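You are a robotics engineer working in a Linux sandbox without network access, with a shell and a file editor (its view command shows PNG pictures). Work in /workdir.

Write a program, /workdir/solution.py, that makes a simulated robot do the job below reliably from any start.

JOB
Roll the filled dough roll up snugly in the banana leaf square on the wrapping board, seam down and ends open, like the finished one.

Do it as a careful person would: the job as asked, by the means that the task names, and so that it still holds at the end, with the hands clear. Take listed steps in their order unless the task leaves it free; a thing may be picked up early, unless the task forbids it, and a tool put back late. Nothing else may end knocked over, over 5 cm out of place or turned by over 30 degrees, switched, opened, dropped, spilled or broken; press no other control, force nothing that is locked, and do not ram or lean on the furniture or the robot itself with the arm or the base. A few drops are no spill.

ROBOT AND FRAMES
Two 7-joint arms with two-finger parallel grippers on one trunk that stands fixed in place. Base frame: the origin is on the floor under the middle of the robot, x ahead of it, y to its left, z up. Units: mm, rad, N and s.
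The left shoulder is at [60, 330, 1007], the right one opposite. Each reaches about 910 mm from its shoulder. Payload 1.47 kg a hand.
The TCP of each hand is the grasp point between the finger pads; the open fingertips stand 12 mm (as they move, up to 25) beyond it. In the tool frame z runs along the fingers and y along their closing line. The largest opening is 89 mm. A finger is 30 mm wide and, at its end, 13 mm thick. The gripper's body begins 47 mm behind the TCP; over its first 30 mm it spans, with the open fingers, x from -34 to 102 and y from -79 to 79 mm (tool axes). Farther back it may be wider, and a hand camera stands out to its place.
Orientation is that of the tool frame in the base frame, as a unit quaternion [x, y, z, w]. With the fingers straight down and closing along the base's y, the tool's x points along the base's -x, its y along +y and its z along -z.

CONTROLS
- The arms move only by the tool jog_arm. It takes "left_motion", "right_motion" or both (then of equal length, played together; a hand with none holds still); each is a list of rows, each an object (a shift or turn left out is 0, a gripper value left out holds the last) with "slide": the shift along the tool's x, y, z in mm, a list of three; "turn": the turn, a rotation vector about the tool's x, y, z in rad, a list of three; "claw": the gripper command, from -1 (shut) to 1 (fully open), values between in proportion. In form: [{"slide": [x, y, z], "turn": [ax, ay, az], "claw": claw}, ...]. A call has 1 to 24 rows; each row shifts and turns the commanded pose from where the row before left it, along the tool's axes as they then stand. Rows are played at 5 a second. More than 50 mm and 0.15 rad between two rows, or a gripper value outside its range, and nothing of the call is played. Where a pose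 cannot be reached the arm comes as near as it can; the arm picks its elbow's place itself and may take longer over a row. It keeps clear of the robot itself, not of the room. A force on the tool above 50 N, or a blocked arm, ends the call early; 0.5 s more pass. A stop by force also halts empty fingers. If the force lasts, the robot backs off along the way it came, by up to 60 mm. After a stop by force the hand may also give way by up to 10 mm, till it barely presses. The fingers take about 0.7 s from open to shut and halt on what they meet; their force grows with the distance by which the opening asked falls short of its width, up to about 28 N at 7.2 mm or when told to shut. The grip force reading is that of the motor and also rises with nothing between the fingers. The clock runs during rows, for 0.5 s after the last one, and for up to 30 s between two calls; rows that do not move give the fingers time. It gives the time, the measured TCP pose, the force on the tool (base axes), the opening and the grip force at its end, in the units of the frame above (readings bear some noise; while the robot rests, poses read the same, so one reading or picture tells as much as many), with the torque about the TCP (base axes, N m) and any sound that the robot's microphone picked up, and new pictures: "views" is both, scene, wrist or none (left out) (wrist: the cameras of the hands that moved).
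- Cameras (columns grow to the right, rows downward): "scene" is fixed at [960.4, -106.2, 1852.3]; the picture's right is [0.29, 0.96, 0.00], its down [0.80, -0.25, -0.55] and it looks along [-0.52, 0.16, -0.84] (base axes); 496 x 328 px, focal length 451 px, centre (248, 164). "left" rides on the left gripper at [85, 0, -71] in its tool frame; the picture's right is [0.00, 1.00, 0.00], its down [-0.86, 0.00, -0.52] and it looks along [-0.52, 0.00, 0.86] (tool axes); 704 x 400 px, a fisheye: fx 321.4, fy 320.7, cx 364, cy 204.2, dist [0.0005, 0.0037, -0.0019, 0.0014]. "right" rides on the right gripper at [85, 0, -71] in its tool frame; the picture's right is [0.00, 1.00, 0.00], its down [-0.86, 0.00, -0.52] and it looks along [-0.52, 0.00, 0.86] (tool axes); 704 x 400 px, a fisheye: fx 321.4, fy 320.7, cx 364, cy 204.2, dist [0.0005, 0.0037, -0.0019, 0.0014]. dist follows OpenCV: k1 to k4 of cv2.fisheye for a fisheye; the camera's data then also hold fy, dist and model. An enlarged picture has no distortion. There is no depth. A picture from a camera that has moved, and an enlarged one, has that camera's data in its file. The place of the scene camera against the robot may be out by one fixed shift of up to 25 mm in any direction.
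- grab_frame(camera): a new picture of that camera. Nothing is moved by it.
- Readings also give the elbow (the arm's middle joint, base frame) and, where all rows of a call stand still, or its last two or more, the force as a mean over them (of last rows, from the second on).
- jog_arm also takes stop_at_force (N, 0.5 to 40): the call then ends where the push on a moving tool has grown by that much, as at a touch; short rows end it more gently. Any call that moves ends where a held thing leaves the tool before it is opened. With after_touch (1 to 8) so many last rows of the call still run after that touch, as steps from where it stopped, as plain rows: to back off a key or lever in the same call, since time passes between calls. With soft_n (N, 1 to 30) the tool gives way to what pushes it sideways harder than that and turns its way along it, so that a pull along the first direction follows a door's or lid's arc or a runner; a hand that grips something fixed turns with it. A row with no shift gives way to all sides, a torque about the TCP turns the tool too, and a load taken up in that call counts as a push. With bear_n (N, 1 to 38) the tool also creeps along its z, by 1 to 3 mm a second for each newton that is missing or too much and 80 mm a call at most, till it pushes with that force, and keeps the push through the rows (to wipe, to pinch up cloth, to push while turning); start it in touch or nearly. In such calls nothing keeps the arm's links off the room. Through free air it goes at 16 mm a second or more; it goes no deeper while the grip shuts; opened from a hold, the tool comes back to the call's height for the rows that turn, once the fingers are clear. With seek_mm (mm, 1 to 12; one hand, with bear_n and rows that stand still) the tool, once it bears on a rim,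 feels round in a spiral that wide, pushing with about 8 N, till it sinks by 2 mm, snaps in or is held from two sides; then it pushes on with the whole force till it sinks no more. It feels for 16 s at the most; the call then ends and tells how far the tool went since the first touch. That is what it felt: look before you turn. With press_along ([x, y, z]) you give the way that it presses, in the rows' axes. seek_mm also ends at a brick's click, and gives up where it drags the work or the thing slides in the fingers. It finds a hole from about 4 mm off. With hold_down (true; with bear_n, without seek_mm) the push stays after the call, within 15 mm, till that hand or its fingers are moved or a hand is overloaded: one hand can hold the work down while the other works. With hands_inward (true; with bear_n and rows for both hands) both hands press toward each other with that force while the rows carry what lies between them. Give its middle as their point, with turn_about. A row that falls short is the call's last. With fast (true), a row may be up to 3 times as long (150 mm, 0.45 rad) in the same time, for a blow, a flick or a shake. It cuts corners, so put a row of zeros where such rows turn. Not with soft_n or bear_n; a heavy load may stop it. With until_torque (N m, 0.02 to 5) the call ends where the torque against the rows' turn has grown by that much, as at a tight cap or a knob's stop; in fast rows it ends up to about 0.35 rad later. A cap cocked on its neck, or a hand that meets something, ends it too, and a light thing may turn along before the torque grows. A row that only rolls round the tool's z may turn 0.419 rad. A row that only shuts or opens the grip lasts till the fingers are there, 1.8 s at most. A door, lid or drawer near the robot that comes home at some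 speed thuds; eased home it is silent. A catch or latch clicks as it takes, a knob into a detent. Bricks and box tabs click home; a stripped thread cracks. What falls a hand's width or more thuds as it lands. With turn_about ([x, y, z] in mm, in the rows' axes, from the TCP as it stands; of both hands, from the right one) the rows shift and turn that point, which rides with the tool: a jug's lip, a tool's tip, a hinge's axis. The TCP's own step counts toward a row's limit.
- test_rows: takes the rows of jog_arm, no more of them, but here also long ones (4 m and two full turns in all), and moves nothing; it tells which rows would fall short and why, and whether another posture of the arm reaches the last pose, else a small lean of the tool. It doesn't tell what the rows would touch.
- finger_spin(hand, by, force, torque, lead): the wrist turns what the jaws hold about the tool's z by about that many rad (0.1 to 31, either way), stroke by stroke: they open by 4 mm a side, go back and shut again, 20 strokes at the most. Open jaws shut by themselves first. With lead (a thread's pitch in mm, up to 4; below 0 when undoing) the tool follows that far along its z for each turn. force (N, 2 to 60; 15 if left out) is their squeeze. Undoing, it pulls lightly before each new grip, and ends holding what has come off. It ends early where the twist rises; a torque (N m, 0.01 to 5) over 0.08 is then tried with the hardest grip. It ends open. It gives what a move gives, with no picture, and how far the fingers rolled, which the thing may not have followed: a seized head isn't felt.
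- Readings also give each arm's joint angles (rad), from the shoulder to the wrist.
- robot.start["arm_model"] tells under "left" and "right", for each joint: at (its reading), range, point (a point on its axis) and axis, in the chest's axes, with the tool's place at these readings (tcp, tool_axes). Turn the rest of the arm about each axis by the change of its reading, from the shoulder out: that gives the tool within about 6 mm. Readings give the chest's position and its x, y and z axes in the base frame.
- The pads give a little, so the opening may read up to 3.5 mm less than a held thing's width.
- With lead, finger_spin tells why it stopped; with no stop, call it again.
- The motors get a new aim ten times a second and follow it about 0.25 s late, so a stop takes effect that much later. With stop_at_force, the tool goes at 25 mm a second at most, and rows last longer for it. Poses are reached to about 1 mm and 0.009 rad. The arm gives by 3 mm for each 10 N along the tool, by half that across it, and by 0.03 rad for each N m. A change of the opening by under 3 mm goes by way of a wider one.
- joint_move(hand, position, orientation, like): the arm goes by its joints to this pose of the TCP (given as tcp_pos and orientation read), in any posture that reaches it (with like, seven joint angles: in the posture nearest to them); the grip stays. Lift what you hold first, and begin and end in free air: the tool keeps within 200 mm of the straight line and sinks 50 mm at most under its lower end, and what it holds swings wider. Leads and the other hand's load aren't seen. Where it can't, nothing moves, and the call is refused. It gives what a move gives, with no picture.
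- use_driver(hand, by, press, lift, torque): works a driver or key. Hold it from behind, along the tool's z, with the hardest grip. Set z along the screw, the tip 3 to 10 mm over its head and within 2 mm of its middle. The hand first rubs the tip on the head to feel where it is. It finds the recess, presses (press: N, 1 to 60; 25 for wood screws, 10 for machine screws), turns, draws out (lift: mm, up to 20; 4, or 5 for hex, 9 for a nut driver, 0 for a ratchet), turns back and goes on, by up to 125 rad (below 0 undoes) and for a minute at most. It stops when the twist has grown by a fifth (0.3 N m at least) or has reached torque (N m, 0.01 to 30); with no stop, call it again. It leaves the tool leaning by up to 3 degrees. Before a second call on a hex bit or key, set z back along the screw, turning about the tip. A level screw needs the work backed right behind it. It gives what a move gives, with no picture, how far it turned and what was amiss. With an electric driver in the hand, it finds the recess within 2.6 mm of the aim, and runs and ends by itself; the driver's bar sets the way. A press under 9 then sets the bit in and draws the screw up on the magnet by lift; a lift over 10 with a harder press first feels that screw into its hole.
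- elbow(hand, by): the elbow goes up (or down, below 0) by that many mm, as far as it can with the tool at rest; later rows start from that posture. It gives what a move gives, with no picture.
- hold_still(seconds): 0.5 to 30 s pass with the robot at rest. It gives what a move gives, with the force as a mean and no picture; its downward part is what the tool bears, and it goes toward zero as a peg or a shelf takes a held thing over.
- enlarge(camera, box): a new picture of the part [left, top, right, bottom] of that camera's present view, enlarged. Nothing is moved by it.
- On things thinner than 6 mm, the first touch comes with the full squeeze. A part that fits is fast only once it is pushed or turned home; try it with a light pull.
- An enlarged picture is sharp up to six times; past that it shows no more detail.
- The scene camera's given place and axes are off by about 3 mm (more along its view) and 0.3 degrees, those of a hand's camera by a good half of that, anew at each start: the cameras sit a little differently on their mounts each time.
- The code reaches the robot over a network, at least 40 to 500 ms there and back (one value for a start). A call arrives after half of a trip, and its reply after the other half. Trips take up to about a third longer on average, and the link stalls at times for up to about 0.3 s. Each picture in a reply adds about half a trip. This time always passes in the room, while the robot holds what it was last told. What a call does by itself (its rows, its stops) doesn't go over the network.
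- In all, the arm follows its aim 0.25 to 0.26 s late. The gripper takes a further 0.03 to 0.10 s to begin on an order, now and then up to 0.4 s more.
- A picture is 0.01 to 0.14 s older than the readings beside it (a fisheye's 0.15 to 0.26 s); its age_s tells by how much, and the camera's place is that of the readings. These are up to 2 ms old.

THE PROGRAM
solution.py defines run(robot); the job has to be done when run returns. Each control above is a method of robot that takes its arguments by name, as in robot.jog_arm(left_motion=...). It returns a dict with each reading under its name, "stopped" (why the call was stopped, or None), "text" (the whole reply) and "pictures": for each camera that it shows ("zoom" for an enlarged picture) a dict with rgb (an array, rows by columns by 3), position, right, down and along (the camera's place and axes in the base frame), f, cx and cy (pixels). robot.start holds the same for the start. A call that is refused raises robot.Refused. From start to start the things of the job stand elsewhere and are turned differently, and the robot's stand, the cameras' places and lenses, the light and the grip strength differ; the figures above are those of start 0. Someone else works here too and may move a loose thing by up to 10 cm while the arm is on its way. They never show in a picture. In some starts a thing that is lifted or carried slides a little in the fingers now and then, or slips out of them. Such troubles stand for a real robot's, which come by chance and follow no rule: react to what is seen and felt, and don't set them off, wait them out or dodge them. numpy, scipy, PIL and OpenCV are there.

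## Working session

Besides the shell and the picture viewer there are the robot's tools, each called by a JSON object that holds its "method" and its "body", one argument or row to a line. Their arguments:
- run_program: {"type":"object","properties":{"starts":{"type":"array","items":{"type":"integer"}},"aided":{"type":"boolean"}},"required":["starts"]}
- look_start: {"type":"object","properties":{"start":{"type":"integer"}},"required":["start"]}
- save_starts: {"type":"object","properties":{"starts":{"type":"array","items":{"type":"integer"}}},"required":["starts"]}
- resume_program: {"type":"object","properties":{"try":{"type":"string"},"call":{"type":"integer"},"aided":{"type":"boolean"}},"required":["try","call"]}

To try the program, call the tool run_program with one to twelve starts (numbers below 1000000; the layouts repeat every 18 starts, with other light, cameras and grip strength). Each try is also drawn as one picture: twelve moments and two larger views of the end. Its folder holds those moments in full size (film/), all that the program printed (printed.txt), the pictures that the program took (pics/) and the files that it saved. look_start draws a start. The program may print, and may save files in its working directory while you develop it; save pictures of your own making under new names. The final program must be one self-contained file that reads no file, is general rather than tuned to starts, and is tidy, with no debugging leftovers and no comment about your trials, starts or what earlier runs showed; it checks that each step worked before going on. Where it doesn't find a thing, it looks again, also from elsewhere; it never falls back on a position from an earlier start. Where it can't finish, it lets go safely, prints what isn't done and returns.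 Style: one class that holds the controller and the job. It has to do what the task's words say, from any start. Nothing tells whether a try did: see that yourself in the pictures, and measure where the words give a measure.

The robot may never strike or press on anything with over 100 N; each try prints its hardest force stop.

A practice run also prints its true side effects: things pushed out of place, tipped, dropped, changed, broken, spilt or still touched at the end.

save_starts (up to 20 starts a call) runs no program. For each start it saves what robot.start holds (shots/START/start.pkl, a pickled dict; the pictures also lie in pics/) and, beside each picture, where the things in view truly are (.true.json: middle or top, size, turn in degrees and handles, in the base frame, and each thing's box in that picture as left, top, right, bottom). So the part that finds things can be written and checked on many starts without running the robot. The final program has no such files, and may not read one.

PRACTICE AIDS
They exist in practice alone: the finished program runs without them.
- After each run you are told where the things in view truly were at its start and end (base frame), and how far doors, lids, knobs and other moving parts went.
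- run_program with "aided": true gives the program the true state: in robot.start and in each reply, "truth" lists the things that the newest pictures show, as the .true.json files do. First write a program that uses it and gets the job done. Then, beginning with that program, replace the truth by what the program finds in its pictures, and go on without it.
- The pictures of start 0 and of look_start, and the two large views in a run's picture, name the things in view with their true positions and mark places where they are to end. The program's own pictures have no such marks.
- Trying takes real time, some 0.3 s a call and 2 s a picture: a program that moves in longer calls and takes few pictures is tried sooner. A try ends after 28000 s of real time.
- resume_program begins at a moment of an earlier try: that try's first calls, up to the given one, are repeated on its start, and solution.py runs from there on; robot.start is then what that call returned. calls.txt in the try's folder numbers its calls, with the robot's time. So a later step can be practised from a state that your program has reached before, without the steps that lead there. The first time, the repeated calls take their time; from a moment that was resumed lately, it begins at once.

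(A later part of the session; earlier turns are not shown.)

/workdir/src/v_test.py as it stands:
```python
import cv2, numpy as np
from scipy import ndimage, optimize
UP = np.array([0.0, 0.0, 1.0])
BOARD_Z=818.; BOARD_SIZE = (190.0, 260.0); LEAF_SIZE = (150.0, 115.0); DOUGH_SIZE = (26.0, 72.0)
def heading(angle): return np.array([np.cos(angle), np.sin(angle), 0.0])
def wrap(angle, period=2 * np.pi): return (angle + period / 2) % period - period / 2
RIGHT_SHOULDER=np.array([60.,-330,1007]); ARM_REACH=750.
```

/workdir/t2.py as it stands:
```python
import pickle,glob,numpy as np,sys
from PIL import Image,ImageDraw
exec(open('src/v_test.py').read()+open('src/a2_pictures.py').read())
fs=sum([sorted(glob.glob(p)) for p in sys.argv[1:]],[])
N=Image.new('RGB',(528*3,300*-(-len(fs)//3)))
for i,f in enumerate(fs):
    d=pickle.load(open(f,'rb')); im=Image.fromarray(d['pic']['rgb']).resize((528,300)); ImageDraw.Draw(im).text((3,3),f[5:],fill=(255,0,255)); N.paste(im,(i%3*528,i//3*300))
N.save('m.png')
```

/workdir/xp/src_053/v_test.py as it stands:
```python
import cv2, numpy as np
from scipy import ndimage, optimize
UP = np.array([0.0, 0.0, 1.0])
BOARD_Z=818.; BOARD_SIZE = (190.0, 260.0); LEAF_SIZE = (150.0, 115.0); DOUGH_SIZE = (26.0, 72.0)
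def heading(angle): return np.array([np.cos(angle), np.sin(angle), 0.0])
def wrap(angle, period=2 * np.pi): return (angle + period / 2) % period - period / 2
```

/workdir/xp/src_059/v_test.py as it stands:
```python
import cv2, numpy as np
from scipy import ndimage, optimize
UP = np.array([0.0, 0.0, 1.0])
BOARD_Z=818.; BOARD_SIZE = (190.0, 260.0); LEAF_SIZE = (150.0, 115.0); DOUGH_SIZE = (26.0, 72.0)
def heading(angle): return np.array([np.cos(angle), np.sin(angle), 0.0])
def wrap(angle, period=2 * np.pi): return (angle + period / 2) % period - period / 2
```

{"method": "run_program", "body": {
  "starts": [19,23,30,26,34,18,24,28,32,21,29,35],
  "aided": true
}}

```text
start 19: the program ran to its end; ended at 279 s after 150 calls; force stops 0; side effects: none; picture: runs/060_start19/film.png
truly, at the start (base frame, mm): banana leaf square middle [646.0, 17.0, 818.0]; filled dough roll middle [462.0, 147.0, 813.0], turned 34.0 degrees; blue saucer middle [463.0, 186.0, 808.0], turned 139.0 degrees; starch tub lid middle [728.0, 233.0, 897.0], turned 135.0 degrees; steel mixing bowl middle [651.0, 438.0, 845.0], turned 135.0 degrees; starch tub middle [728.0, 233.0, 850.0], turned 135.0 degrees; wrapping board middle [648.0, 19.0, 809.0], turned -41.0 degrees
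truly, at the end (base frame, mm): banana leaf square middle [618.0, -14.0, 827.0]; filled dough roll middle [619.0, -15.0, 827.0], turned -41.0 degrees; blue saucer middle [463.0, 186.0, 808.0], turned 139.0 degrees; wrapping board middle [648.0, 19.0, 809.0], turned -41.0 degrees; finished leaf roll middle [817.0, -166.0, 815.0], turned -53.0 degrees; starch tub lid middle [728.0, 233.0, 897.0], turned 135.0 degrees; white saucer middle [817.0, -166.0, 808.0], turned 135.0 degrees; starch tub middle [728.0, 233.0, 850.0], turned 135.0 degrees; steel mixing bowl middle [651.0, 438.0, 845.0], turned 135.0 degrees; bean tub lid middle [824.0, 350.0, 897.0], turned 135.0 degrees; bean tub middle [824.0, 350.0, 850.0], turned 135.0 degrees
variant {'G': 32}
   refused 0 hover the right arm found no way
   refused 1 hover the right arm found no way
cal [0.4 1.2 0. ]
kept c 69.7 A 55.7 (-26 -57 -4) (82 -59 9) (-25 58 -4) (80 57 4) top 31 D [68.  -0.8  9. ] y2 t6
let    t191 (61 -59 7) (129 -46 0) (45 55 14) (107 67 0) top 20 D [69.4 -0.9  9. ] y7 t4
  tw 31.9 0.1 [-0.4, 0.5, 1.8]
grip   t215 (55 -59 6) (125 -48 0) (46 54 12) (112 66 0) top 19 D [70.1 -0.2  9. ] y1 t12
roll t235 c 51.0 w 33 (37 -59 5) (68 -60 10) (27 55 11) (65 62 6) top 22 D [50.9 -1.2  9. ] y0 t4
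roll t278 c 51.0 w 33 (36 -60 5) (68 -60 10) (27 55 11) (64 62 6) top 21 D [50.9 -1.2  9. ] y0 t4
DONE

start 23: the program ran to its end; ended at 357 s after 154 calls; force stops 0; side effects: none; picture: runs/060_start23/film.png
truly, at the start (base frame, mm): banana leaf square middle [652.0, -128.0, 818.0]; filled dough roll middle [389.0, -14.0, 808.0], turned -65.0 degrees; blue saucer middle [470.0, 39.0, 808.0], turned 135.0 degrees; starch tub lid middle [728.0, 92.0, 897.0], turned 135.0 degrees; starch tub middle [728.0, 92.0, 850.0], turned 135.0 degrees; steel mixing bowl middle [651.0, 297.0, 845.0], turned 135.0 degrees; wrapping board middle [654.0, -125.0, 809.0], turned -38.0 degrees; bean tub lid middle [824.0, 209.0, 897.0], turned 135.0 degrees; bean tub middle [824.0, 209.0, 850.0], turned 135.0 degrees
truly, at the end (base frame, mm): banana leaf square middle [652.0, -128.0, 818.0]; filled dough roll middle [389.0, -14.0, 808.0], turned -65.0 degrees; wrapping board middle [654.0, -125.0, 809.0], turned -38.0 degrees
variant None
cal [-1.3 -1.3 -0. ]
   hold? False 21.4 0.0 None t 44.2
The dough is not in the hand; looking for it again.
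   hold? False 21.3 0.2 None t 83.1
The dough is not in the hand; looking for it again.
   hold? False 21.7 0.0 None t 122.5
The dough is not in the hand; looking for it again.
   hold? False 22.2 0.0 None t 162.2
The dough is not in the hand; looking for it again.
   hold? False 22.3 0.0 None t 203.5
The dough is not in the hand; looking for it again.
   hold? False 22.1 0.1 None t 241.8
The dough is not in the hand; looking for it again.
   hold? False 22.5 0.1 None t 281.4
The dough is not in the hand; looking for it again.
   hold? False 21.6 0.1 None t 321.4
The dough is not in the hand; looking for it again.
SETBACK the dough is not to be seen

start 30: the program crashed; ended at 246 s after 126 calls; force stops 0; side effects: leaf square is still touched; picture: runs/060_start30/film.png
truly, at the start (base frame, mm): banana leaf square middle [590.0, -64.0, 818.0]; filled dough roll middle [419.0, 151.0, 813.0], turned -136.0 degrees; blue saucer middle [388.0, 143.0, 808.0], turned 127.0 degrees; starch tub lid middle [658.0, 163.0, 897.0], turned 135.0 degrees; starch tub middle [658.0, 163.0, 850.0], turned 135.0 degrees; steel mixing bowl middle [580.0, 368.0, 845.0], turned 135.0 degrees; bean tub lid middle [753.0, 279.0, 897.0], turned 135.0 degrees; wrapping board middle [592.0, -61.0, 809.0], turned -43.0 degrees; bean tub middle [753.0, 279.0, 850.0], turned 135.0 degrees
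truly, at the end (base frame, mm): banana leaf square middle [586.0, -65.0, 833.0]; wrapping board middle [592.0, -61.0, 809.0], turned -43.0 degrees; blue saucer middle [388.0, 143.0, 808.0], turned 127.0 degrees; starch tub lid middle [658.0, 163.0, 897.0], turned 135.0 degrees; starch tub middle [658.0, 163.0, 850.0], turned 135.0 degrees; finished leaf roll middle [746.0, -237.0, 815.0], turned -53.0 degrees; white saucer middle [746.0, -237.0, 808.0], turned 135.0 degrees; bean tub lid middle [753.0, 279.0, 897.0], turned 135.0 degrees; bean tub middle [753.0, 279.0, 850.0], turned 135.0 degrees; steel mixing bowl middle [580.0, 368.0, 845.0], turned 135.0 degrees
variant None
cal [ 2.2  0.3 -0. ]
   hold? False 21.4 0.0 None t 45.9
The dough is not in the hand; looking for it again.
kept c 72.5 A 60.5 (-20 -55 -1) (85 -58 16) (-16 59 -1) (84 56 10) top 38 D [70.9 -1.3  9. ] y0 t9
let    t245 (61 -60 10) (132 -50 24) (50 55 12) (117 61 25) top 25 D [73.  -0.7  9. ] y8 t3
Traceback (most recent call last):
  File "solution.py", line 926, in run
    Dev(robot).work()
    ~~~~~~~~~~~~~~~^^
  File "solution.py", line 946, in work
    try: self.get_ready(); self.roll_up(); print('DONE')
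                           ~~~~~~~~~~~~^^
  File "solution.py", line 799, in roll_up
    self.grip_roll(c + 1)
    ~~~~~~~~~~~~~~^^^^^^^
  File "solution.py", line 930, in grip_roll
    if not G: super().grip_roll(c); self.note('grip'); return
           ^
NameError: name 'G' is not defined

start 26: the program crashed; ended at 221 s after 135 calls; force stops 0; side effects: leaf square is still touched; picture: runs/060_start26/film.png
truly, at the start (base frame, mm): banana leaf square middle [445.0, -141.0, 818.0]; filled dough roll middle [481.0, 163.0, 813.0], turned -176.0 degrees; wrapping board middle [448.0, -142.0, 809.0], turned -94.0 degrees; finished leaf roll middle [410.0, -395.0, 815.0], turned -98.0 degrees; white saucer middle [410.0, -395.0, 808.0], turned 90.0 degrees; blue saucer middle [494.0, 120.0, 808.0], turned 111.0 degrees; starch tub lid middle [630.0, -50.0, 897.0], turned 90.0 degrees; starch tub middle [630.0, -50.0, 850.0], turned 90.0 degrees; steel mixing bowl middle [720.0, 150.0, 845.0], turned 90.0 degrees; bean tub lid middle [780.0, -35.0, 897.0], turned 90.0 degrees
truly, at the end (base frame, mm): banana leaf square middle [434.0, -143.0, 829.0]; wrapping board middle [448.0, -142.0, 809.0], turned -94.0 degrees; starch tub lid middle [630.0, -50.0, 897.0], turned 90.0 degrees; blue saucer middle [494.0, 120.0, 808.0], turned 111.0 degrees; starch tub middle [630.0, -50.0, 850.0], turned 90.0 degrees; finished leaf roll middle [410.0, -395.0, 815.0], turned -98.0 degrees; white saucer middle [410.0, -395.0, 808.0], turned 90.0 degrees; steel mixing bowl middle [720.0, 150.0, 845.0], turned 90.0 degrees; bean tub lid middle [780.0, -35.0, 897.0], turned 90.0 degrees; bean tub middle [780.0, -35.0, 850.0], turned 90.0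 degrees
variant None
cal [-1.2 -1.1 -0. ]
nudged
kept c 72.8 A 54.7 (-25 -58 -3) (86 -60 6) (-21 57 -2) (88 54 6) top 31 D [73.3 -1.2  9. ] y0 t4
let    t220 (56 -60 13) (123 -59 0) (57 56 8) (122 57 0) top 22 D [73.3 -1.2  9. ] y-1 t5
Traceback (most recent call last):
  File "solution.py", line 926, in run
    Dev(robot).work()
    ~~~~~~~~~~~~~~~^^
  File "solution.py", line 946, in work
    try: self.get_ready(); self.roll_up(); print('DONE')
                           ~~~~~~~~~~~~^^
  File "solution.py", line 799, in roll_up
    self.grip_roll(c + 1)
    ~~~~~~~~~~~~~~^^^^^^^
  File "solution.py", line 930, in grip_roll
    if not G: super().grip_roll(c); self.note('grip'); return
           ^
NameError: name 'G' is not defined

start 34: the program crashed; ended at 169 s after 92 calls; force stops 0; side effects: leaf square is still touched; picture: runs/060_start34/film.png
truly, at the start (base frame, mm): banana leaf square middle [567.0, -65.0, 818.0]; filled dough roll middle [495.0, 193.0, 813.0], turned -121.0 degrees; blue saucer middle [460.0, 205.0, 808.0], turned 133.0 degrees; starch tub lid middle [658.0, 163.0, 897.0], turned 135.0 degrees; steel mixing bowl middle [580.0, 368.0, 845.0], turned 135.0 degrees; starch tub middle [658.0, 163.0, 850.0], turned 135.0 degrees; bean tub lid middle [753.0, 279.0, 897.0], turned 135.0 degrees; wrapping board middle [569.0, -63.0, 809.0], turned -47.0 degrees; bean tub middle [753.0, 279.0, 850.0], turned 135.0 degrees
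truly, at the end (base frame, mm): banana leaf square middle [558.0, -72.0, 829.0]; wrapping board middle [569.0, -63.0, 809.0], turned -47.0 degrees; blue saucer middle [460.0, 205.0, 808.0], turned 133.0 degrees; starch tub lid middle [658.0, 163.0, 897.0], turned 135.0 degrees; starch tub middle [658.0, 163.0, 850.0], turned 135.0 degrees; finished leaf roll middle [746.0, -237.0, 815.0], turned -53.0 degrees; white saucer middle [746.0, -237.0, 808.0], turned 135.0 degrees; steel mixing bowl middle [580.0, 368.0, 845.0], turned 135.0 degrees; bean tub lid middle [753.0, 279.0, 897.0], turned 135.0 degrees; bean tub middle [753.0, 279.0, 850.0], turned 135.0 degrees
variant None
cal [-0.4  1.8 -0. ]
kept c 72.2 A 57.9 (-21 -55 -2) (87 -59 10) (-18 60 -1) (87 56 5) top 31 D [72.6 -0.5  9. ] y1 t8
let    t168 (57 -57 10) (121 -52 1) (53 58 8) (113 63 4) top 20 D [72.6 -0.5  9. ] y1 t7
Traceback (most recent call last):
  File "solution.py", line 926, in run
    Dev(robot).work()
    ~~~~~~~~~~~~~~~^^
  File "solution.py", line 946, in work
    try: self.get_ready(); self.roll_up(); print('DONE')
                           ~~~~~~~~~~~~^^
  File "solution.py", line 799, in roll_up
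    self.grip_roll(c + 1)
    ~~~~~~~~~~~~~~^^^^^^^
  File "solution.py", line 930, in grip_roll
    if not G: super().grip_roll(c); self.note('grip'); return
           ^
NameError: name 'G' is not defined

start 18: the program ran to its end; ended at 253 s after 131 calls; force stops 0; side effects: none; picture: runs/060_start18/film.png
truly, at the start (base frame, mm): banana leaf square middle [597.0, 21.0, 818.0]; filled dough roll middle [439.0, 258.0, 813.0], turned -118.0 degrees; blue saucer middle [428.0, 241.0, 808.0], turned 124.0 degrees; wrapping board middle [599.0, 23.0, 809.0], turned -45.0 degrees; starch tub lid middle [658.0, 233.0, 897.0], turned 135.0 degrees; starch tub middle [658.0, 233.0, 850.0], turned 135.0 degrees
truly, at the end (base frame, mm): banana leaf square middle [569.0, -9.0, 828.0]; filled dough roll middle [568.0, -9.0, 827.0], turned 135.0 degrees; wrapping board middle [599.0, 23.0, 809.0], turned -45.0 degrees; blue saucer middle [428.0, 241.0, 808.0], turned 124.0 degrees; starch tub lid middle [658.0, 233.0, 897.0], turned 135.0 degrees; starch tub middle [658.0, 233.0, 850.0], turned 135.0 degrees; finished leaf roll middle [746.0, -166.0, 815.0], turned -53.0 degrees; white saucer middle [746.0, -166.0, 808.0], turned 135.0 degrees; steel mixing bowl middle [580.0, 438.0, 845.0], turned 135.0 degrees; bean tub lid middle [753.0, 350.0, 897.0], turned 135.0 degrees; bean tub middle [753.0, 350.0, 850.0], turned 135.0 degrees
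variant {'G': 35}
cal [-0.8  0.2  0. ]
kept c 71.2 A 57.5 (-20 -63 -1) (85 -61 7) (-22 52 -2) (87 55 6) top 29 D [70.8 -2.5  9. ] y-2 t0
let    t166 (51 -61 7) (110 -62 1) (51 53 10) (111 52 0) top 20 D [72.2 -2.5  9. ] y-2 t1
  tw 34.7 0.3 [-0.1, -0.5, 1.2]
grip   t190 (57 -60 15) (117 -56 0) (49 53 7) (109 59 0) top 22 D [70.8 -1.1  9. ] y0 t12
roll t210 c 51.0 w 33 (37 -60 15) (73 -58 4) (29 54 8) (65 56 14) top 22 D [51. -1.  9.] y1 t3
roll t252 c 50.0 w 34 (37 -60 14) (72 -58 5) (29 54 6) (64 57 7) top 20 D [51. -1.  9.] y0 t0
DONE

start 24: the program ran to its end; ended at 287 s after 131 calls; force stops 0; side effects: none; picture: runs/060_start24/film.png
truly, at the start (base frame, mm): banana leaf square middle [628.0, -74.0, 818.0]; filled dough roll middle [356.0, 176.0, 808.0], turned -162.0 degrees; blue saucer middle [435.0, 74.0, 808.0], turned 135.0 degrees; starch tub lid middle [693.0, 127.0, 897.0], turned 135.0 degrees; starch tub middle [693.0, 127.0, 850.0], turned 135.0 degrees; steel mixing bowl middle [615.0, 332.0, 845.0], turned 135.0 degrees; wrapping board middle [630.0, -72.0, 809.0], turned -47.0 degrees; bean tub lid middle [788.0, 244.0, 897.0], turned 135.0 degrees; bean tub middle [788.0, 244.0, 850.0], turned 135.0 degrees; finished leaf roll middle [781.0, -272.0, 815.0], turned -53.0 degrees; white saucer middle [781.0, -272.0, 808.0], turned 135.0 degrees
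truly, at the end (base frame, mm): banana leaf square middle [596.0, -103.0, 830.0]; filled dough roll middle [596.0, -104.0, 827.0], turned 134.0 degrees; blue saucer middle [435.0, 74.0, 808.0], turned 135.0 degrees; wrapping board middle [630.0, -72.0, 809.0], turned -47.0 degrees; starch tub lid middle [693.0, 127.0, 897.0], turned 135.0 degrees; starch tub middle [693.0, 127.0, 850.0], turned 135.0 degrees; finished leaf roll middle [781.0, -272.0, 815.0], turned -53.0 degrees; white saucer middle [781.0, -272.0, 808.0], turned 135.0 degrees; steel mixing bowl middle [615.0, 332.0, 845.0], turned 135.0 degrees; bean tub lid middle [788.0, 244.0, 897.0], turned 135.0 degrees; bean tub middle [788.0, 244.0, 850.0], turned 135.0 degrees
variant {'G': 35}
cal [-0.6 -1.5  0. ]
kept c 70.0 A 61.8 (-20 -58 -2) (85 -58 12) (-20 57 -2) (84 57 7) top 27 D [69.8  0.2  9. ] y1 t4
let    t190 (48 -58 13) (106 -54 9) (45 57 7) (98 61 10) top 20 D [70.5 -0.4  9. ] y1 t4
  tw 35.4 0.5 [-0.5, 0.1, 1.2]
grip   t217 (54 -58 8) (110 -52 2) (48 56 5) (107 60 0) top 24 D [70.5 -0.4 10. ] y0 t22
roll t241 c 50.0 w 33 (31 -58 7) (67 -59 3) (30 56 2) (66 62 6) top 24 D [50.  -0.4  9. ] y1 t0
roll t286 c 50.0 w 33 (30 -57 7) (67 -59 4) (31 57 12) (66 62 6) top 23 D [50.  -0.4  9. ] y1 t1
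DONE

start 28: the program crashed; ended at 200 s after 92 calls; force stops 0; side effects: leaf square is still touched; picture: runs/060_start28/film.png
truly, at the start (base frame, mm): banana leaf square middle [435.0, -150.0, 818.0]; filled dough roll middle [384.0, 150.0, 813.0], turned 57.0 degrees; blue saucer middle [406.0, 137.0, 808.0], turned 89.0 degrees; starch tub lid middle [630.0, -50.0, 897.0], turned 90.0 degrees; wrapping board middle [438.0, -150.0, 809.0], turned -106.0 degrees; finished leaf roll middle [410.0, -395.0, 815.0], turned -98.0 degrees; white saucer middle [410.0, -395.0, 808.0], turned 90.0 degrees; starch tub middle [630.0, -50.0, 850.0], turned 90.0 degrees; steel mixing bowl middle [720.0, 150.0, 845.0], turned 90.0 degrees; bean tub lid middle [780.0, -35.0, 897.0], turned 90.0 degrees; bean tub middle [780.0, -35.0, 850.0], turned 90.0 degrees
truly, at the end (base frame, mm): banana leaf square middle [422.0, -150.0, 830.0]; wrapping board middle [438.0, -150.0, 809.0], turned -106.0 degrees; starch tub lid middle [630.0, -50.0, 897.0], turned 90.0 degrees; starch tub middle [630.0, -50.0, 850.0], turned 90.0 degrees; blue saucer middle [406.0, 137.0, 808.0], turned 89.0 degrees; white saucer middle [410.0, -395.0, 808.0], turned 90.0 degrees; bean tub lid middle [780.0, -35.0, 897.0], turned 90.0 degrees; bean tub middle [780.0, -35.0, 850.0], turned 90.0 degrees; steel mixing bowl middle [720.0, 150.0, 845.0], turned 90.0 degrees
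variant None
cal [-0.4  1.   0. ]
kept c 73.4 A 58.7 (-19 -60 -1) (85 -61 6) (-18 55 -1) (88 53 10) top 33 D [73.5 -2.1  9. ] y0 t6
let    t198 (58 -61 14) (121 -55 5) (52 53 5) (112 60 5) top 22 D [73.5 -2.1  9. ] y1 t6
Traceback (most recent call last):
  File "solution.py", line 926, in run
    Dev(robot).work()
    ~~~~~~~~~~~~~~~^^
  File "solution.py", line 946, in work
    try: self.get_ready(); self.roll_up(); print('DONE')
                           ~~~~~~~~~~~~^^
  File "solution.py", line 799, in roll_up
    self.grip_roll(c + 1)
    ~~~~~~~~~~~~~~^^^^^^^
  File "solution.py", line 930, in grip_roll
    if not G: super().grip_roll(c); self.note('grip'); return
           ^
NameError: name 'G' is not defined

start 32: the program ran to its end; ended at 128 s after 62 calls; force stops 0; side effects: none; picture: runs/060_start32/film.png
truly, at the start (base frame, mm): banana leaf square middle [666.0, -33.0, 818.0]; filled dough roll middle [390.0, 218.0, 808.0], turned -123.0 degrees; blue saucer middle [441.0, 132.0, 808.0], turned 121.0 degrees; steel mixing bowl middle [651.0, 368.0, 845.0], turned 135.0 degrees; starch tub lid middle [728.0, 163.0, 897.0], turned 135.0 degrees; starch tub middle [728.0, 163.0, 850.0], turned 135.0 degrees; wrapping board middle [668.0, -32.0, 809.0], turned -52.0 degrees
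truly, at the end (base frame, mm): banana leaf square middle [666.0, -33.0, 818.0]; filled dough roll middle [390.0, 218.0, 808.0], turned -123.0 degrees; wrapping board middle [668.0, -32.0, 809.0], turned -52.0 degrees; starch tub lid middle [728.0, 163.0, 897.0], turned 135.0 degrees; starch tub middle [728.0, 163.0, 850.0], turned 135.0 degrees; finished leaf roll middle [817.0, -237.0, 815.0], turned -53.0 degrees; white saucer middle [817.0, -237.0, 808.0], turned 135.0 degrees; blue saucer middle [440.0, 132.0, 807.0], turned 120.0 degrees; bean tub lid middle [824.0, 279.0, 897.0], turned 135.0 degrees; bean tub middle [824.0, 279.0, 850.0], turned 135.0 degrees
variant {'G': 32}
   refused 0 hover the right arm found no way
   refused 1 hover the right arm found no way
cal [ 0.4  0.2 -0. ]
   hold? False 21.9 0.0 None t 42.2
The dough is not in the hand; looking for it again.
   STOP t50 out of reach go look_from
   REACH right [  1.  -2. -15.] [0.428, 0.911, 0.091, 0.442, -0.073, 1.784, -1.772] go
   hold? False 22.0 0.0 None t 81.3
The dough is not in the hand; looking for it again.
   hold? False 21.9 0.2 None t 118.6
The dough is not in the hand; looking for it again.
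   STOP t127 out of reach go look_from
   REACH right [ -2.  -1. -17.] [0.412, 0.929, 0.15, 0.419, -0.12, 1.799, -1.761] go
   STOP t128 out of reach go look_from
   REACH right [ -3.  -1. -15.] [0.414, 0.932, 0.148, 0.407, -0.12, 1.808, -1.759] go
SETBACK the right hand was stopped: out of reach

start 21: the program ran to its end; ended at 235 s after 130 calls; force stops 0; side effects: none; picture: runs/060_start21/film.png
truly, at the start (base frame, mm): banana leaf square middle [662.0, -61.0, 818.0]; filled dough roll middle [514.0, 119.0, 813.0], turned 112.0 degrees; blue saucer middle [489.0, 130.0, 808.0], turned 115.0 degrees; wrapping board middle [664.0, -59.0, 809.0], turned -44.0 degrees; starch tub lid middle [728.0, 163.0, 897.0], turned 135.0 degrees
truly, at the end (base frame, mm): banana leaf square middle [634.0, -93.0, 829.0]; filled dough roll middle [633.0, -93.0, 827.0], turned -43.0 degrees; wrapping board middle [664.0, -59.0, 809.0], turned -44.0 degrees; blue saucer middle [489.0, 130.0, 808.0], turned 115.0 degrees; finished leaf roll middle [817.0, -237.0, 815.0], turned -53.0 degrees; starch tub lid middle [728.0, 163.0, 897.0], turned 135.0 degrees; starch tub middle [728.0, 163.0, 850.0], turned 135.0 degrees; white saucer middle [817.0, -237.0, 808.0], turned 135.0 degrees; steel mixing bowl middle [651.0, 368.0, 845.0], turned 135.0 degrees; bean tub lid middle [824.0, 279.0, 897.0], turned 135.0 degrees; bean tub middle [824.0, 279.0, 850.0], turned 135.0 degrees
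variant {'G': 32}
cal [ 1.6 -1.4 -0. ]
kept c 71.9 A 59.6 (-19 -61 -1) (85 -61 7) (-19 53 -1) (88 54 9) top 32 D [72.4 -1.7  9. ] y1 t7
let    t153 (56 -61 12) (119 -58 6) (51 54 7) (113 57 5) top 21 D [72.4 -1.7  9. ] y1 t6
  tw 32.1 0.0 [-0.1, 0.6, -0.7]
grip   t175 (58 -62 10) (112 -62 0) (57 52 16) (114 53 0) top 26 D [71.6 -3.8 11. ] y1 t11
roll t193 c 49.0 w 30 (35 -61 8) (64 -62 10) (34 54 15) (68 55 6) top 25 D [50.4 -3.3  9. ] y1 t5
roll t235 c 49.5 w 30 (35 -61 8) (65 -63 9) (34 53 9) (69 54 5) top 24 D [50.4 -3.3  9. ] y1 t6
DONE

start 29: the program ran to its end; ended at 259 s after 144 calls; force stops 0; side effects: none; picture: runs/060_start29/film.png
truly, at the start (base frame, mm): banana leaf square middle [629.0, -87.0, 818.0]; filled dough roll middle [487.0, 124.0, 813.0], turned -126.0 degrees; blue saucer middle [479.0, 155.0, 808.0], turned 153.0 degrees; starch tub lid middle [693.0, 127.0, 897.0], turned 135.0 degrees; steel mixing bowl middle [615.0, 332.0, 845.0], turned 135.0 degrees; wrapping board middle [631.0, -85.0, 809.0], turned -44.0 degrees; starch tub middle [693.0, 127.0, 850.0], turned 135.0 degrees
truly, at the end (base frame, mm): banana leaf square middle [602.0, -118.0, 827.0]; filled dough roll middle [601.0, -117.0, 827.0], turned 135.0 degrees; wrapping board middle [631.0, -85.0, 809.0], turned -44.0 degrees; blue saucer middle [479.0, 155.0, 808.0], turned 153.0 degrees; starch tub lid middle [693.0, 127.0, 897.0], turned 135.0 degrees; starch tub middle [693.0, 127.0, 850.0], turned 135.0 degrees; finished leaf roll middle [781.0, -272.0, 815.0], turned -53.0 degrees; white saucer middle [781.0, -272.0, 808.0], turned 135.0 degrees; steel mixing bowl middle [615.0, 332.0, 845.0], turned 135.0 degrees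; bean tub lid middle [788.0, 244.0, 897.0], turned 135.0 degrees; bean tub middle [788.0, 244.0, 850.0], turned 135.0 degrees
variant {'G': 32}
cal [-2.3 -1.7  0. ]
   STOP t48 stopped in row 7 (right hand): the held thing left the tool; the comma carry lay_dough
   hold? False 22.1 0.1 stopped in row 7 (right hand): the held thing left the tool; t 48.8
   hold? False 22.1 0.1 stopped in row 7 (right hand): the held thing left the tool; t 48.8
The dough is not in the hand; looking for it again.
kept c 72.8 A 58.9 (-20 -58 -1) (87 -61 11) (-18 56 -1) (88 54 9) top 31 D [73.1 -1.4  9. ] y1 t4
let    t176 (57 -59 14) (121 -57 6) (54 55 9) (116 58 4) top 21 D [73.1 -1.4  9. ] y1 t4
  tw 32.4 0.2 [-0.5, 0.5, 0.5]
grip   t198 (58 -60 6) (117 -59 0) (53 55 11) (123 54 1) top 27 D [73.1 -1.4 10. ] y0 t19
roll t217 c 50.5 w 31 (31 -60 10) (66 -62 11) (34 54 8) (68 57 11) top 25 D [53.3 -1.3  9. ] y0 t8
roll t258 c 50.5 w 34 (30 -59 9) (66 -61 12) (33 55 8) (68 57 5) top 22 D [52.6 -0.6  9. ] y0 t8
DONE

start 35: the program ran to its end; ended at 244 s after 127 calls; force stops 0; side effects: none; picture: runs/060_start35/film.png
truly, at the start (base frame, mm): banana leaf square middle [532.0, -34.0, 818.0]; filled dough roll middle [369.0, 200.0, 813.0], turned -43.0 degrees; blue saucer middle [369.0, 200.0, 808.0], turned 137.0 degrees; starch tub lid middle [622.0, 198.0, 897.0], turned 135.0 degrees; starch tub middle [622.0, 198.0, 850.0], turned 135.0 degrees; steel mixing bowl middle [544.0, 403.0, 845.0], turned 135.0 degrees; wrapping board middle [534.0, -32.0, 809.0], turned -45.0 degrees; bean tub lid middle [718.0, 315.0, 897.0], turned 135.0 degrees; bean tub middle [718.0, 315.0, 850.0], turned 135.0 degrees
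truly, at the end (base frame, mm): banana leaf square middle [510.0, -68.0, 828.0]; filled dough roll middle [508.0, -65.0, 827.0], turned 133.0 degrees; wrapping board middle [534.0, -32.0, 809.0], turned -45.0 degrees; blue saucer middle [369.0, 199.0, 808.0], turned 137.0 degrees; finished leaf roll middle [710.0, -202.0, 815.0], turned -53.0 degrees; white saucer middle [711.0, -202.0, 808.0], turned 135.0 degrees; starch tub lid middle [622.0, 198.0, 897.0], turned 135.0 degrees; starch tub middle [622.0, 198.0, 850.0], turned 135.0 degrees; steel mixing bowl middle [544.0, 403.0, 845.0], turned 135.0 degrees; bean tub lid middle [718.0, 315.0, 897.0], turned 135.0 degrees; bean tub middle [718.0, 315.0, 850.0], turned 135.0 degrees
variant {'G': 0}
cal [-0.5  2.6  0. ]
kept c 71.9 A 57.0 (-18 -65 -1) (88 -60 5) (-23 50 -2) (87 55 6) top 26 D [72.  -0.8  9. ] y-2 t1
let    t161 (52 -62 13) (109 -64 2) (51 53 10) (112 51 1) top 19 D [72.  -0.8  9. ] y-1 t2
grip   t180 (54 -61 13) (104 -65 0) (52 53 7) (109 50 0) top 24 D [74.1 -1.5  8. ] y-1 t3
roll t200 c 50.5 w 35 (32 -63 12) (72 -66 7) (32 51 8) (67 54 9) top 23 D [53.6 -2.2  9. ] y-2 t5
roll t243 c 50.0 w 35 (32 -63 11) (72 -66 7) (32 52 8) (67 54 9) top 22 D [53.6 -2.2  9. ] y-2 t4
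DONE
```

```bash
cd /workdir; python3 pv.py '060_start1*,060_start2[14689],060_start3[045]' overh,let,left,grip,see_roll,roll; cp m.png m1.png; python3 t2.py 'runs/060_start23/k05*' 'runs/060_start32/k05*' 'runs/060_start30/k05*' 'runs/058_start4/k05*' 'runs/058_start15/k05*' 'runs/060_start24/k05*'
```

```text
(no output)
```

View /workdir/m1.png

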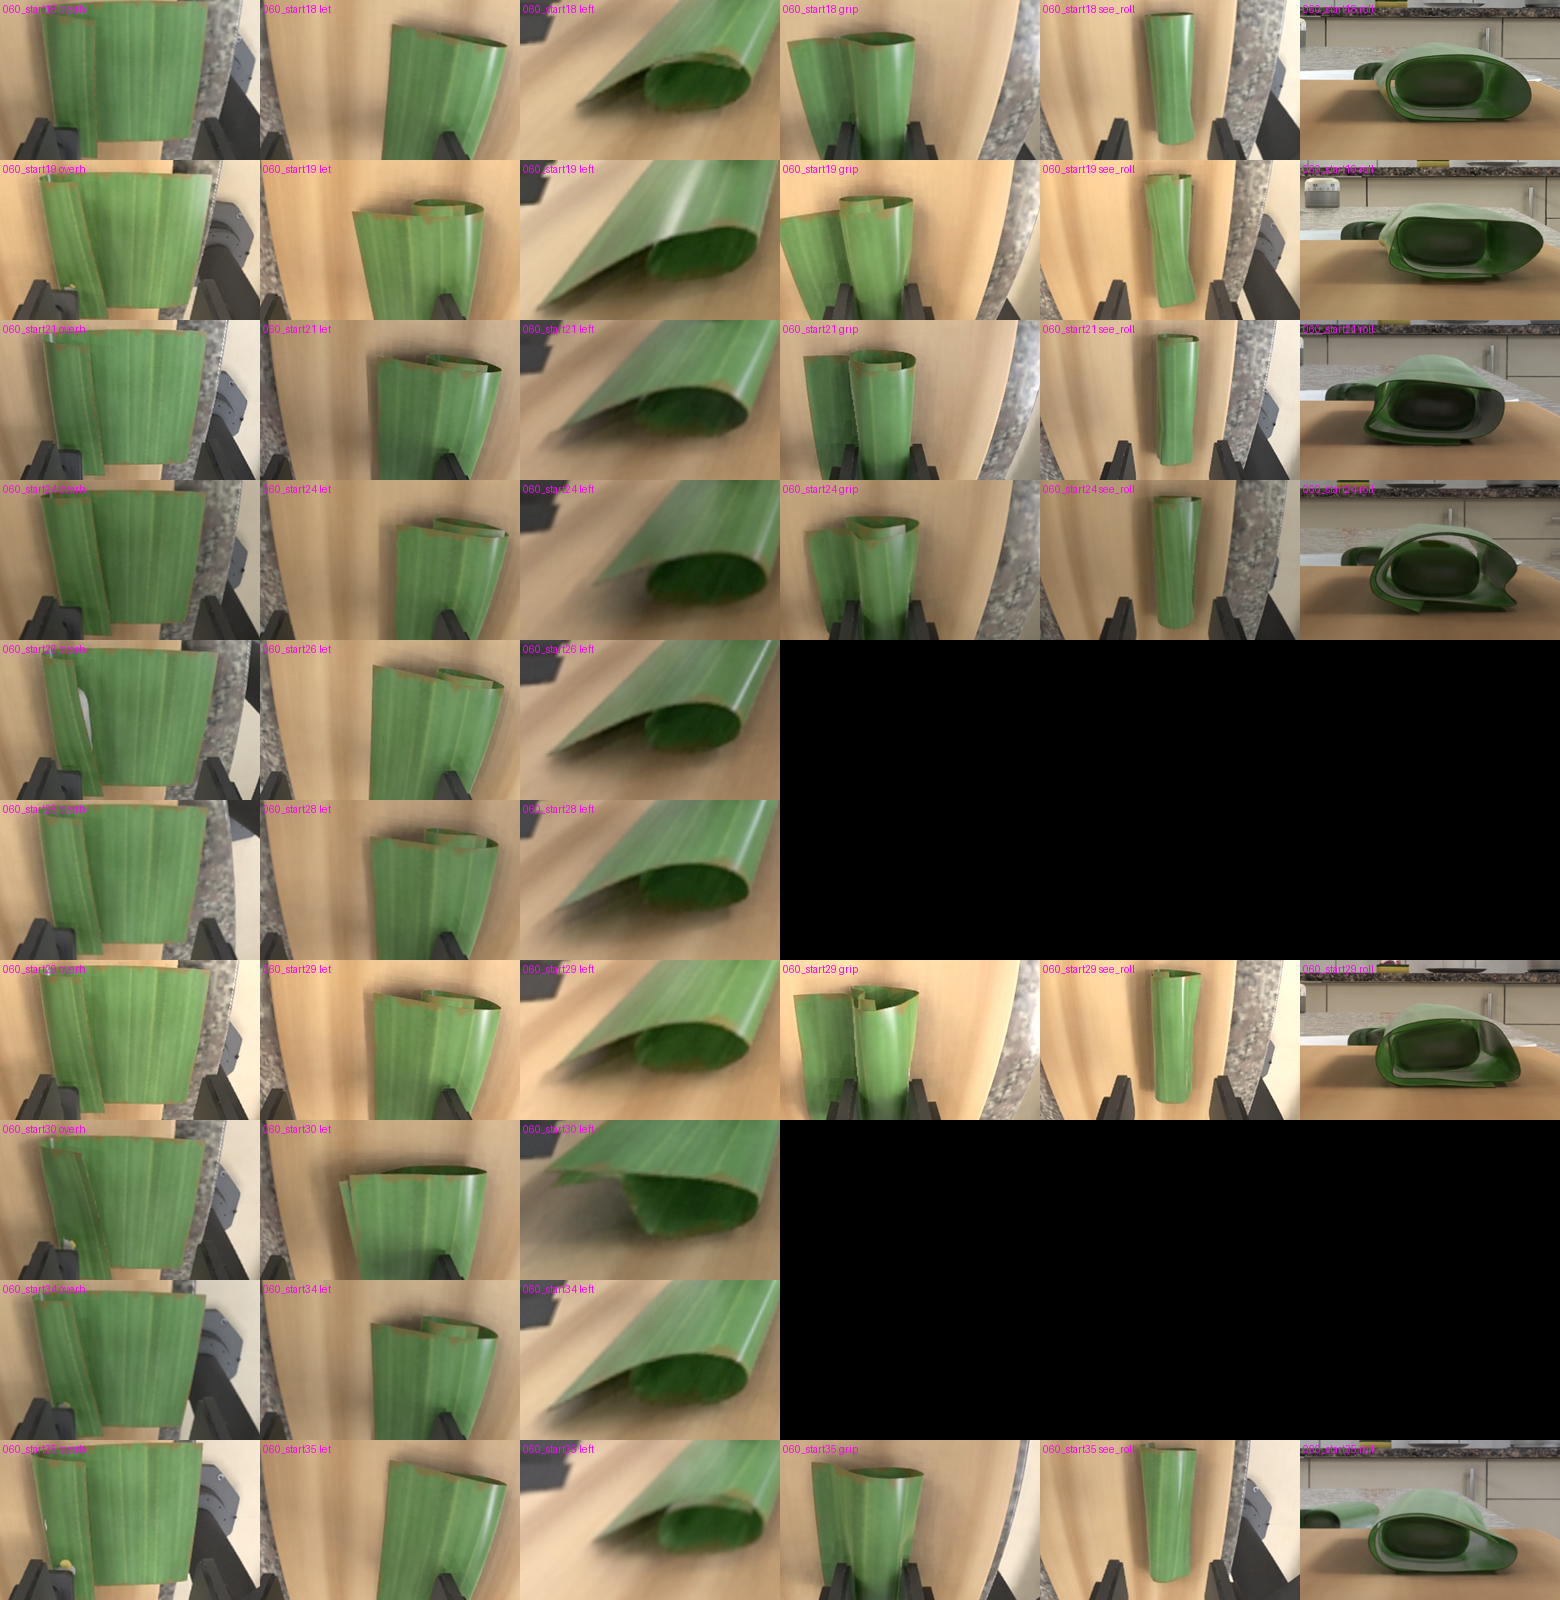

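View /workdir/m.png

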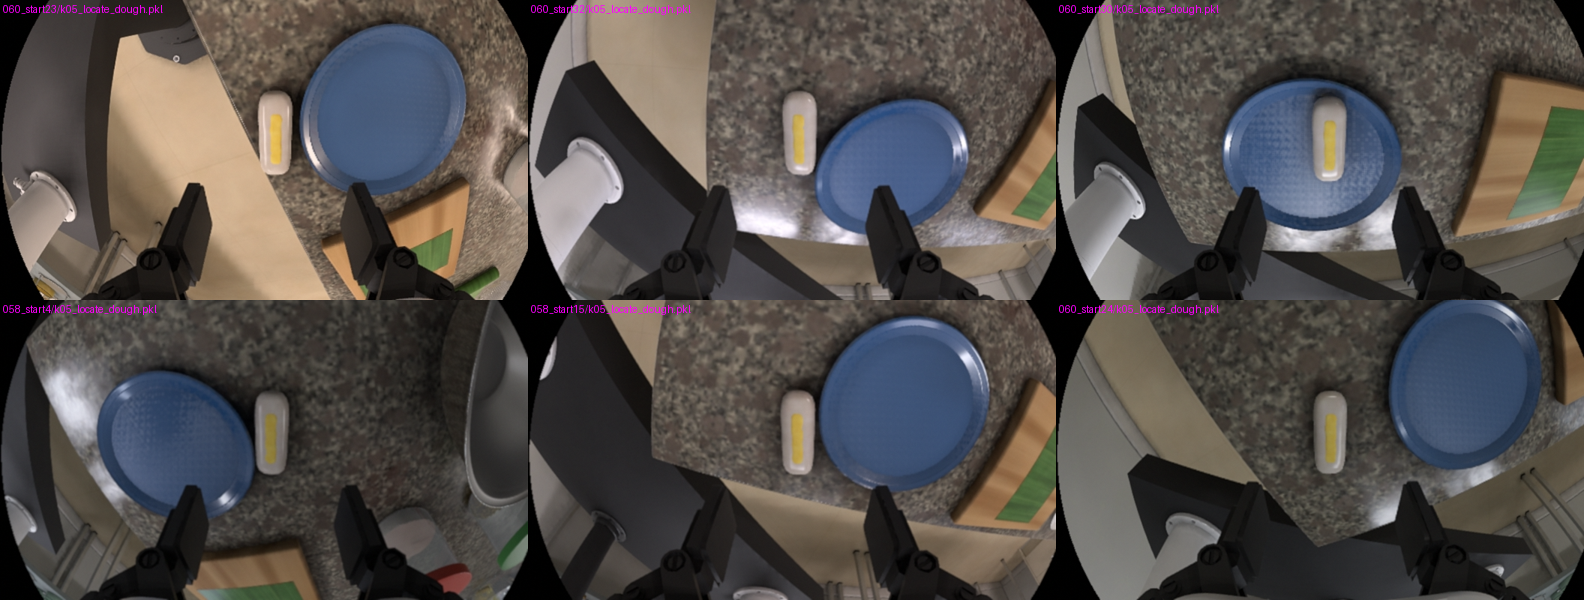

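```bash
cd /workdir; cat > sk.py <<'E'
import pickle,glob,numpy as np,sys
exec(open('src/v_test.py').read())
def load(r,t):
    f=sorted(glob.glob(r+'/k*_%s*.pkl'%t)); 
    if not f: return None
    if t=='survey':
        g=sorted(glob.glob(r+'/k*_dough_on*.pkl')); f=[x for x in f if g and x<g[0]] or f; f=f[-1:]
    d=pickle.load(open(f[0],'rb')); e=heading(d['yaw']); g=heading(d['yaw']+np.pi/2); loc=lambda p:np.array([(p-d['origin'])@e,(p-d['origin'])@g,p[2]-818])
    L=d['truth'].get('banana leaf square'); D=d['truth'].get('filled dough roll')
    if not L or not D: return None
    C=np.array(sorted([loc(np.array(c)) for c in L['corners']],key=lambda p:(p[1]>0,p[0])))
    return dict(C=C,top=L['top_z']-818,D=loc(np.array(D['centre'])),dy=np.degrees(wrap(np.radians(D['yaw']+90)-d['yaw'],np.pi)),tilt=D['tilt'],ly=-np.degrees(np.arctan2(C[2,0]-C[0,0],C[2,1]-C[0,1])),tcp=loc(d['tcp'][0]))
X=[]
for r in sum([sorted(glob.glob('runs/'+p)) for p in sys.argv[1].split(',')],[]):
    s,o,k=load(r,'survey'),load(r,'dough_on'),load(r,'overh')
    if not(s and o and k): continue
    l=load(r,'let.') or load(r,'let')
    ts=(l['C'][1,0]-l['C'][3,0]) if l else np.nan
    row=[s['ly']-s['dy'],s['dy'],s['D'][0]-s['C'][[0,2],0].mean(),o['ly'],o['dy'],o['tilt'],k['ly'],k['dy'],k['tilt'],k['D'][0]-o['D'][0],150-(k['D'][0]-k['C'][[0,2],0].mean()),k['top'],ts]
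    X.append(row)
    if k['top']>33 or k['top']<28 or len(sys.argv)>2: print('%-12s'%r[5:],' '.join('%5.1f'%x for x in row))
X=np.array(X); print(len(X),'        ','  '.join('s_rel s_dy flap o_ly o_dy otilt k_ly k_dy ktilt push A top tailskew'.split()))
print('mean        ',' '.join('%5.1f'%x for x in np.nanmean(X,0))); print('sd          ',' '.join('%5.1f'%x for x in np.nanstd(X,0)))
Y=X[~np.isnan(X).any(1)]
for j,n in ((6,'k_ly'),(10,'A'),(11,'top'),(12,'tail')): print('corr %-7s'%n,' '.join('%5.2f'%x for x in np.corrcoef(Y.T)[j]))
E
python3 sk.py '054*,057*,058*,059*,060*'; python3 - <<'E'
import pickle,glob
from PIL import Image
R=['060_start30','057_start6','060_start21','060_start35']
N=Image.new('RGB',(1600,2*420))
for i,r in enumerate(R):
    for j,t in enumerate(['dough_on','overh']):
        d=pickle.load(open(glob.glob('runs/%s/k*_%s*'%(r,t))[0],'rb')); im=Image.fromarray(d['pic']['rgb'])
        N.paste(im.crop((200,80,400,290) if j else (220,80,420,290)).resize((400,420),Image.LANCZOS),(i*400,j*420))
N.save('m.png')
E
```

```text
057_start10   -1.6   2.3  54.7  -0.3   1.4   9.0  -0.3   1.4   9.0   0.0  57.4  34.0   6.4
057_start6    -1.1   1.0  57.3  -1.9  -0.0   3.0  -3.7  -2.0  11.0  -2.8  62.8  37.0  23.0
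058_start3    -1.6   1.9  54.5   0.7   2.9   8.0  -0.7   0.9   7.0  -2.1  58.4  27.0   0.0Traceback (most recent call last):
  File "/workdir/sk.py", line 15, in <module>
    s,o,k=load(r,'survey'),load(r,'dough_on'),load(r,'overh')
          ~~~~^^^^^^^^^^^^
  File "/workdir/sk.py", line 11, in load
    C=np.array(sorted([loc(np.array(c)) for c in L['corners']],key=lambda p:(p[1]>0,p[0])))
                       ~~~^^^^^^^^^^^^^
  File "/workdir/sk.py", line 8, in <lambda>
    d=pickle.load(open(f[0],'rb')); e=heading(d['yaw']); g=heading(d['yaw']+np.pi/2); loc=lambda p:np.array([(p-d['origin'])@e,(p-d['origin'])@g,p[2]-818])
                                                                                                              ~^~~~~~~~~~~~
TypeError: unsupported operand type(s) for -: 'float' and 'NoneType'
```

View /workdir/m.png

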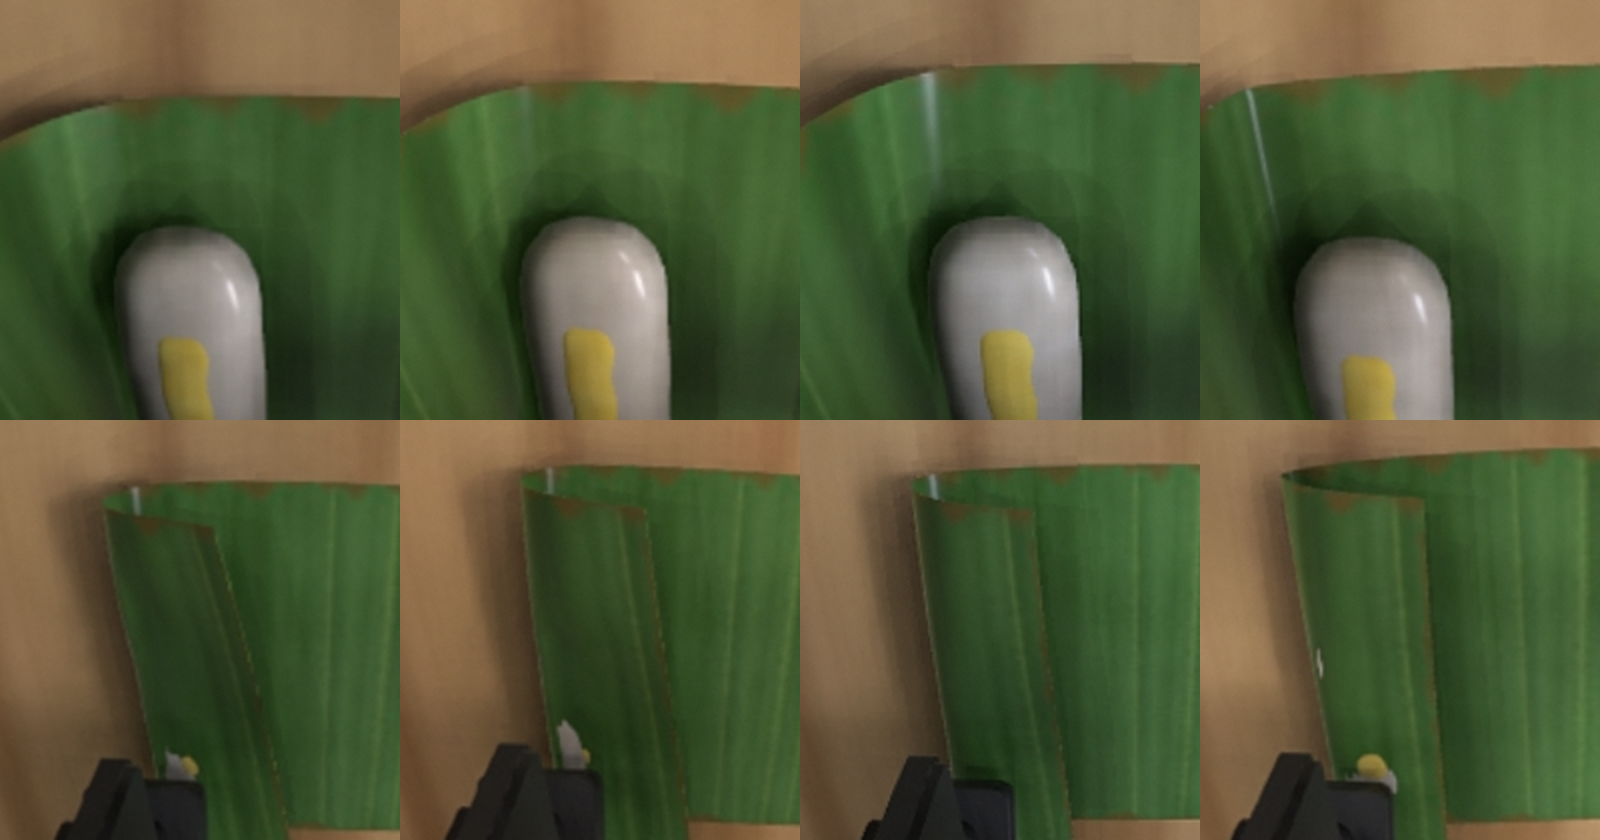

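```bash
cd /workdir; sed -i "s/    d=pickle.load(open(f\[0\],'rb')); e=heading/    d=pickle.load(open(f[0],'rb'))\n    if d['origin'] is None: return None\n    e=heading/" sk.py; python3 sk.py '054*,057*,058*,059*,060*'
```

```text
057_start10   -1.6   2.3  54.7  -0.3   1.4   9.0  -0.3   1.4   9.0   0.0  57.4  34.0   6.4
057_start6    -1.1   1.0  57.3  -1.9  -0.0   3.0  -3.7  -2.0  11.0  -2.8  62.8  37.0  23.0
058_start3    -1.6   1.9  54.5   0.7   2.9   8.0  -0.7   0.9   7.0  -2.1  58.4  27.0   0.0
060_start24   -1.1   1.9  56.9  -0.2   1.9   3.0  -0.2   0.9   4.0  -0.7  60.2  27.0   7.3
060_start30   -0.9   1.1  56.7  -0.7   0.2   3.0  -1.8   0.2   9.0  -2.1  61.0  38.0  14.9
060_start35   -1.4   1.1  53.4   2.6  -0.9   1.0   2.2  -1.9   1.0   0.0  57.4  26.0  -3.3
53          s_rel  s_dy  flap  o_ly  o_dy  otilt  k_ly  k_dy  ktilt  push  A  top  tailskew
mean          -0.6   0.8  54.9  -0.9   0.7   5.4  -1.1   0.6   5.7  -0.3  57.2  31.0   8.0
sd             0.6   0.9   2.1   1.6   0.8   3.0   1.6   0.9   3.1   0.8   2.9   2.1   6.6
corr k_ly    -0.15  0.10 -0.10  0.96 -0.03  0.16  1.00  0.07  0.07  0.02 -0.09 -0.22 -0.34
corr A       -0.23  0.27  0.71 -0.05 -0.20  0.06 -0.09 -0.24  0.07 -0.17  1.00  0.08  0.35
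corr top      0.07 -0.07  0.18 -0.18 -0.09  0.05 -0.22 -0.06  0.35 -0.12  0.08  1.00  0.28
corr tail     0.16 -0.10  0.28 -0.34  0.19  0.14 -0.34  0.18  0.31 -0.08  0.35  0.28  1.00
```

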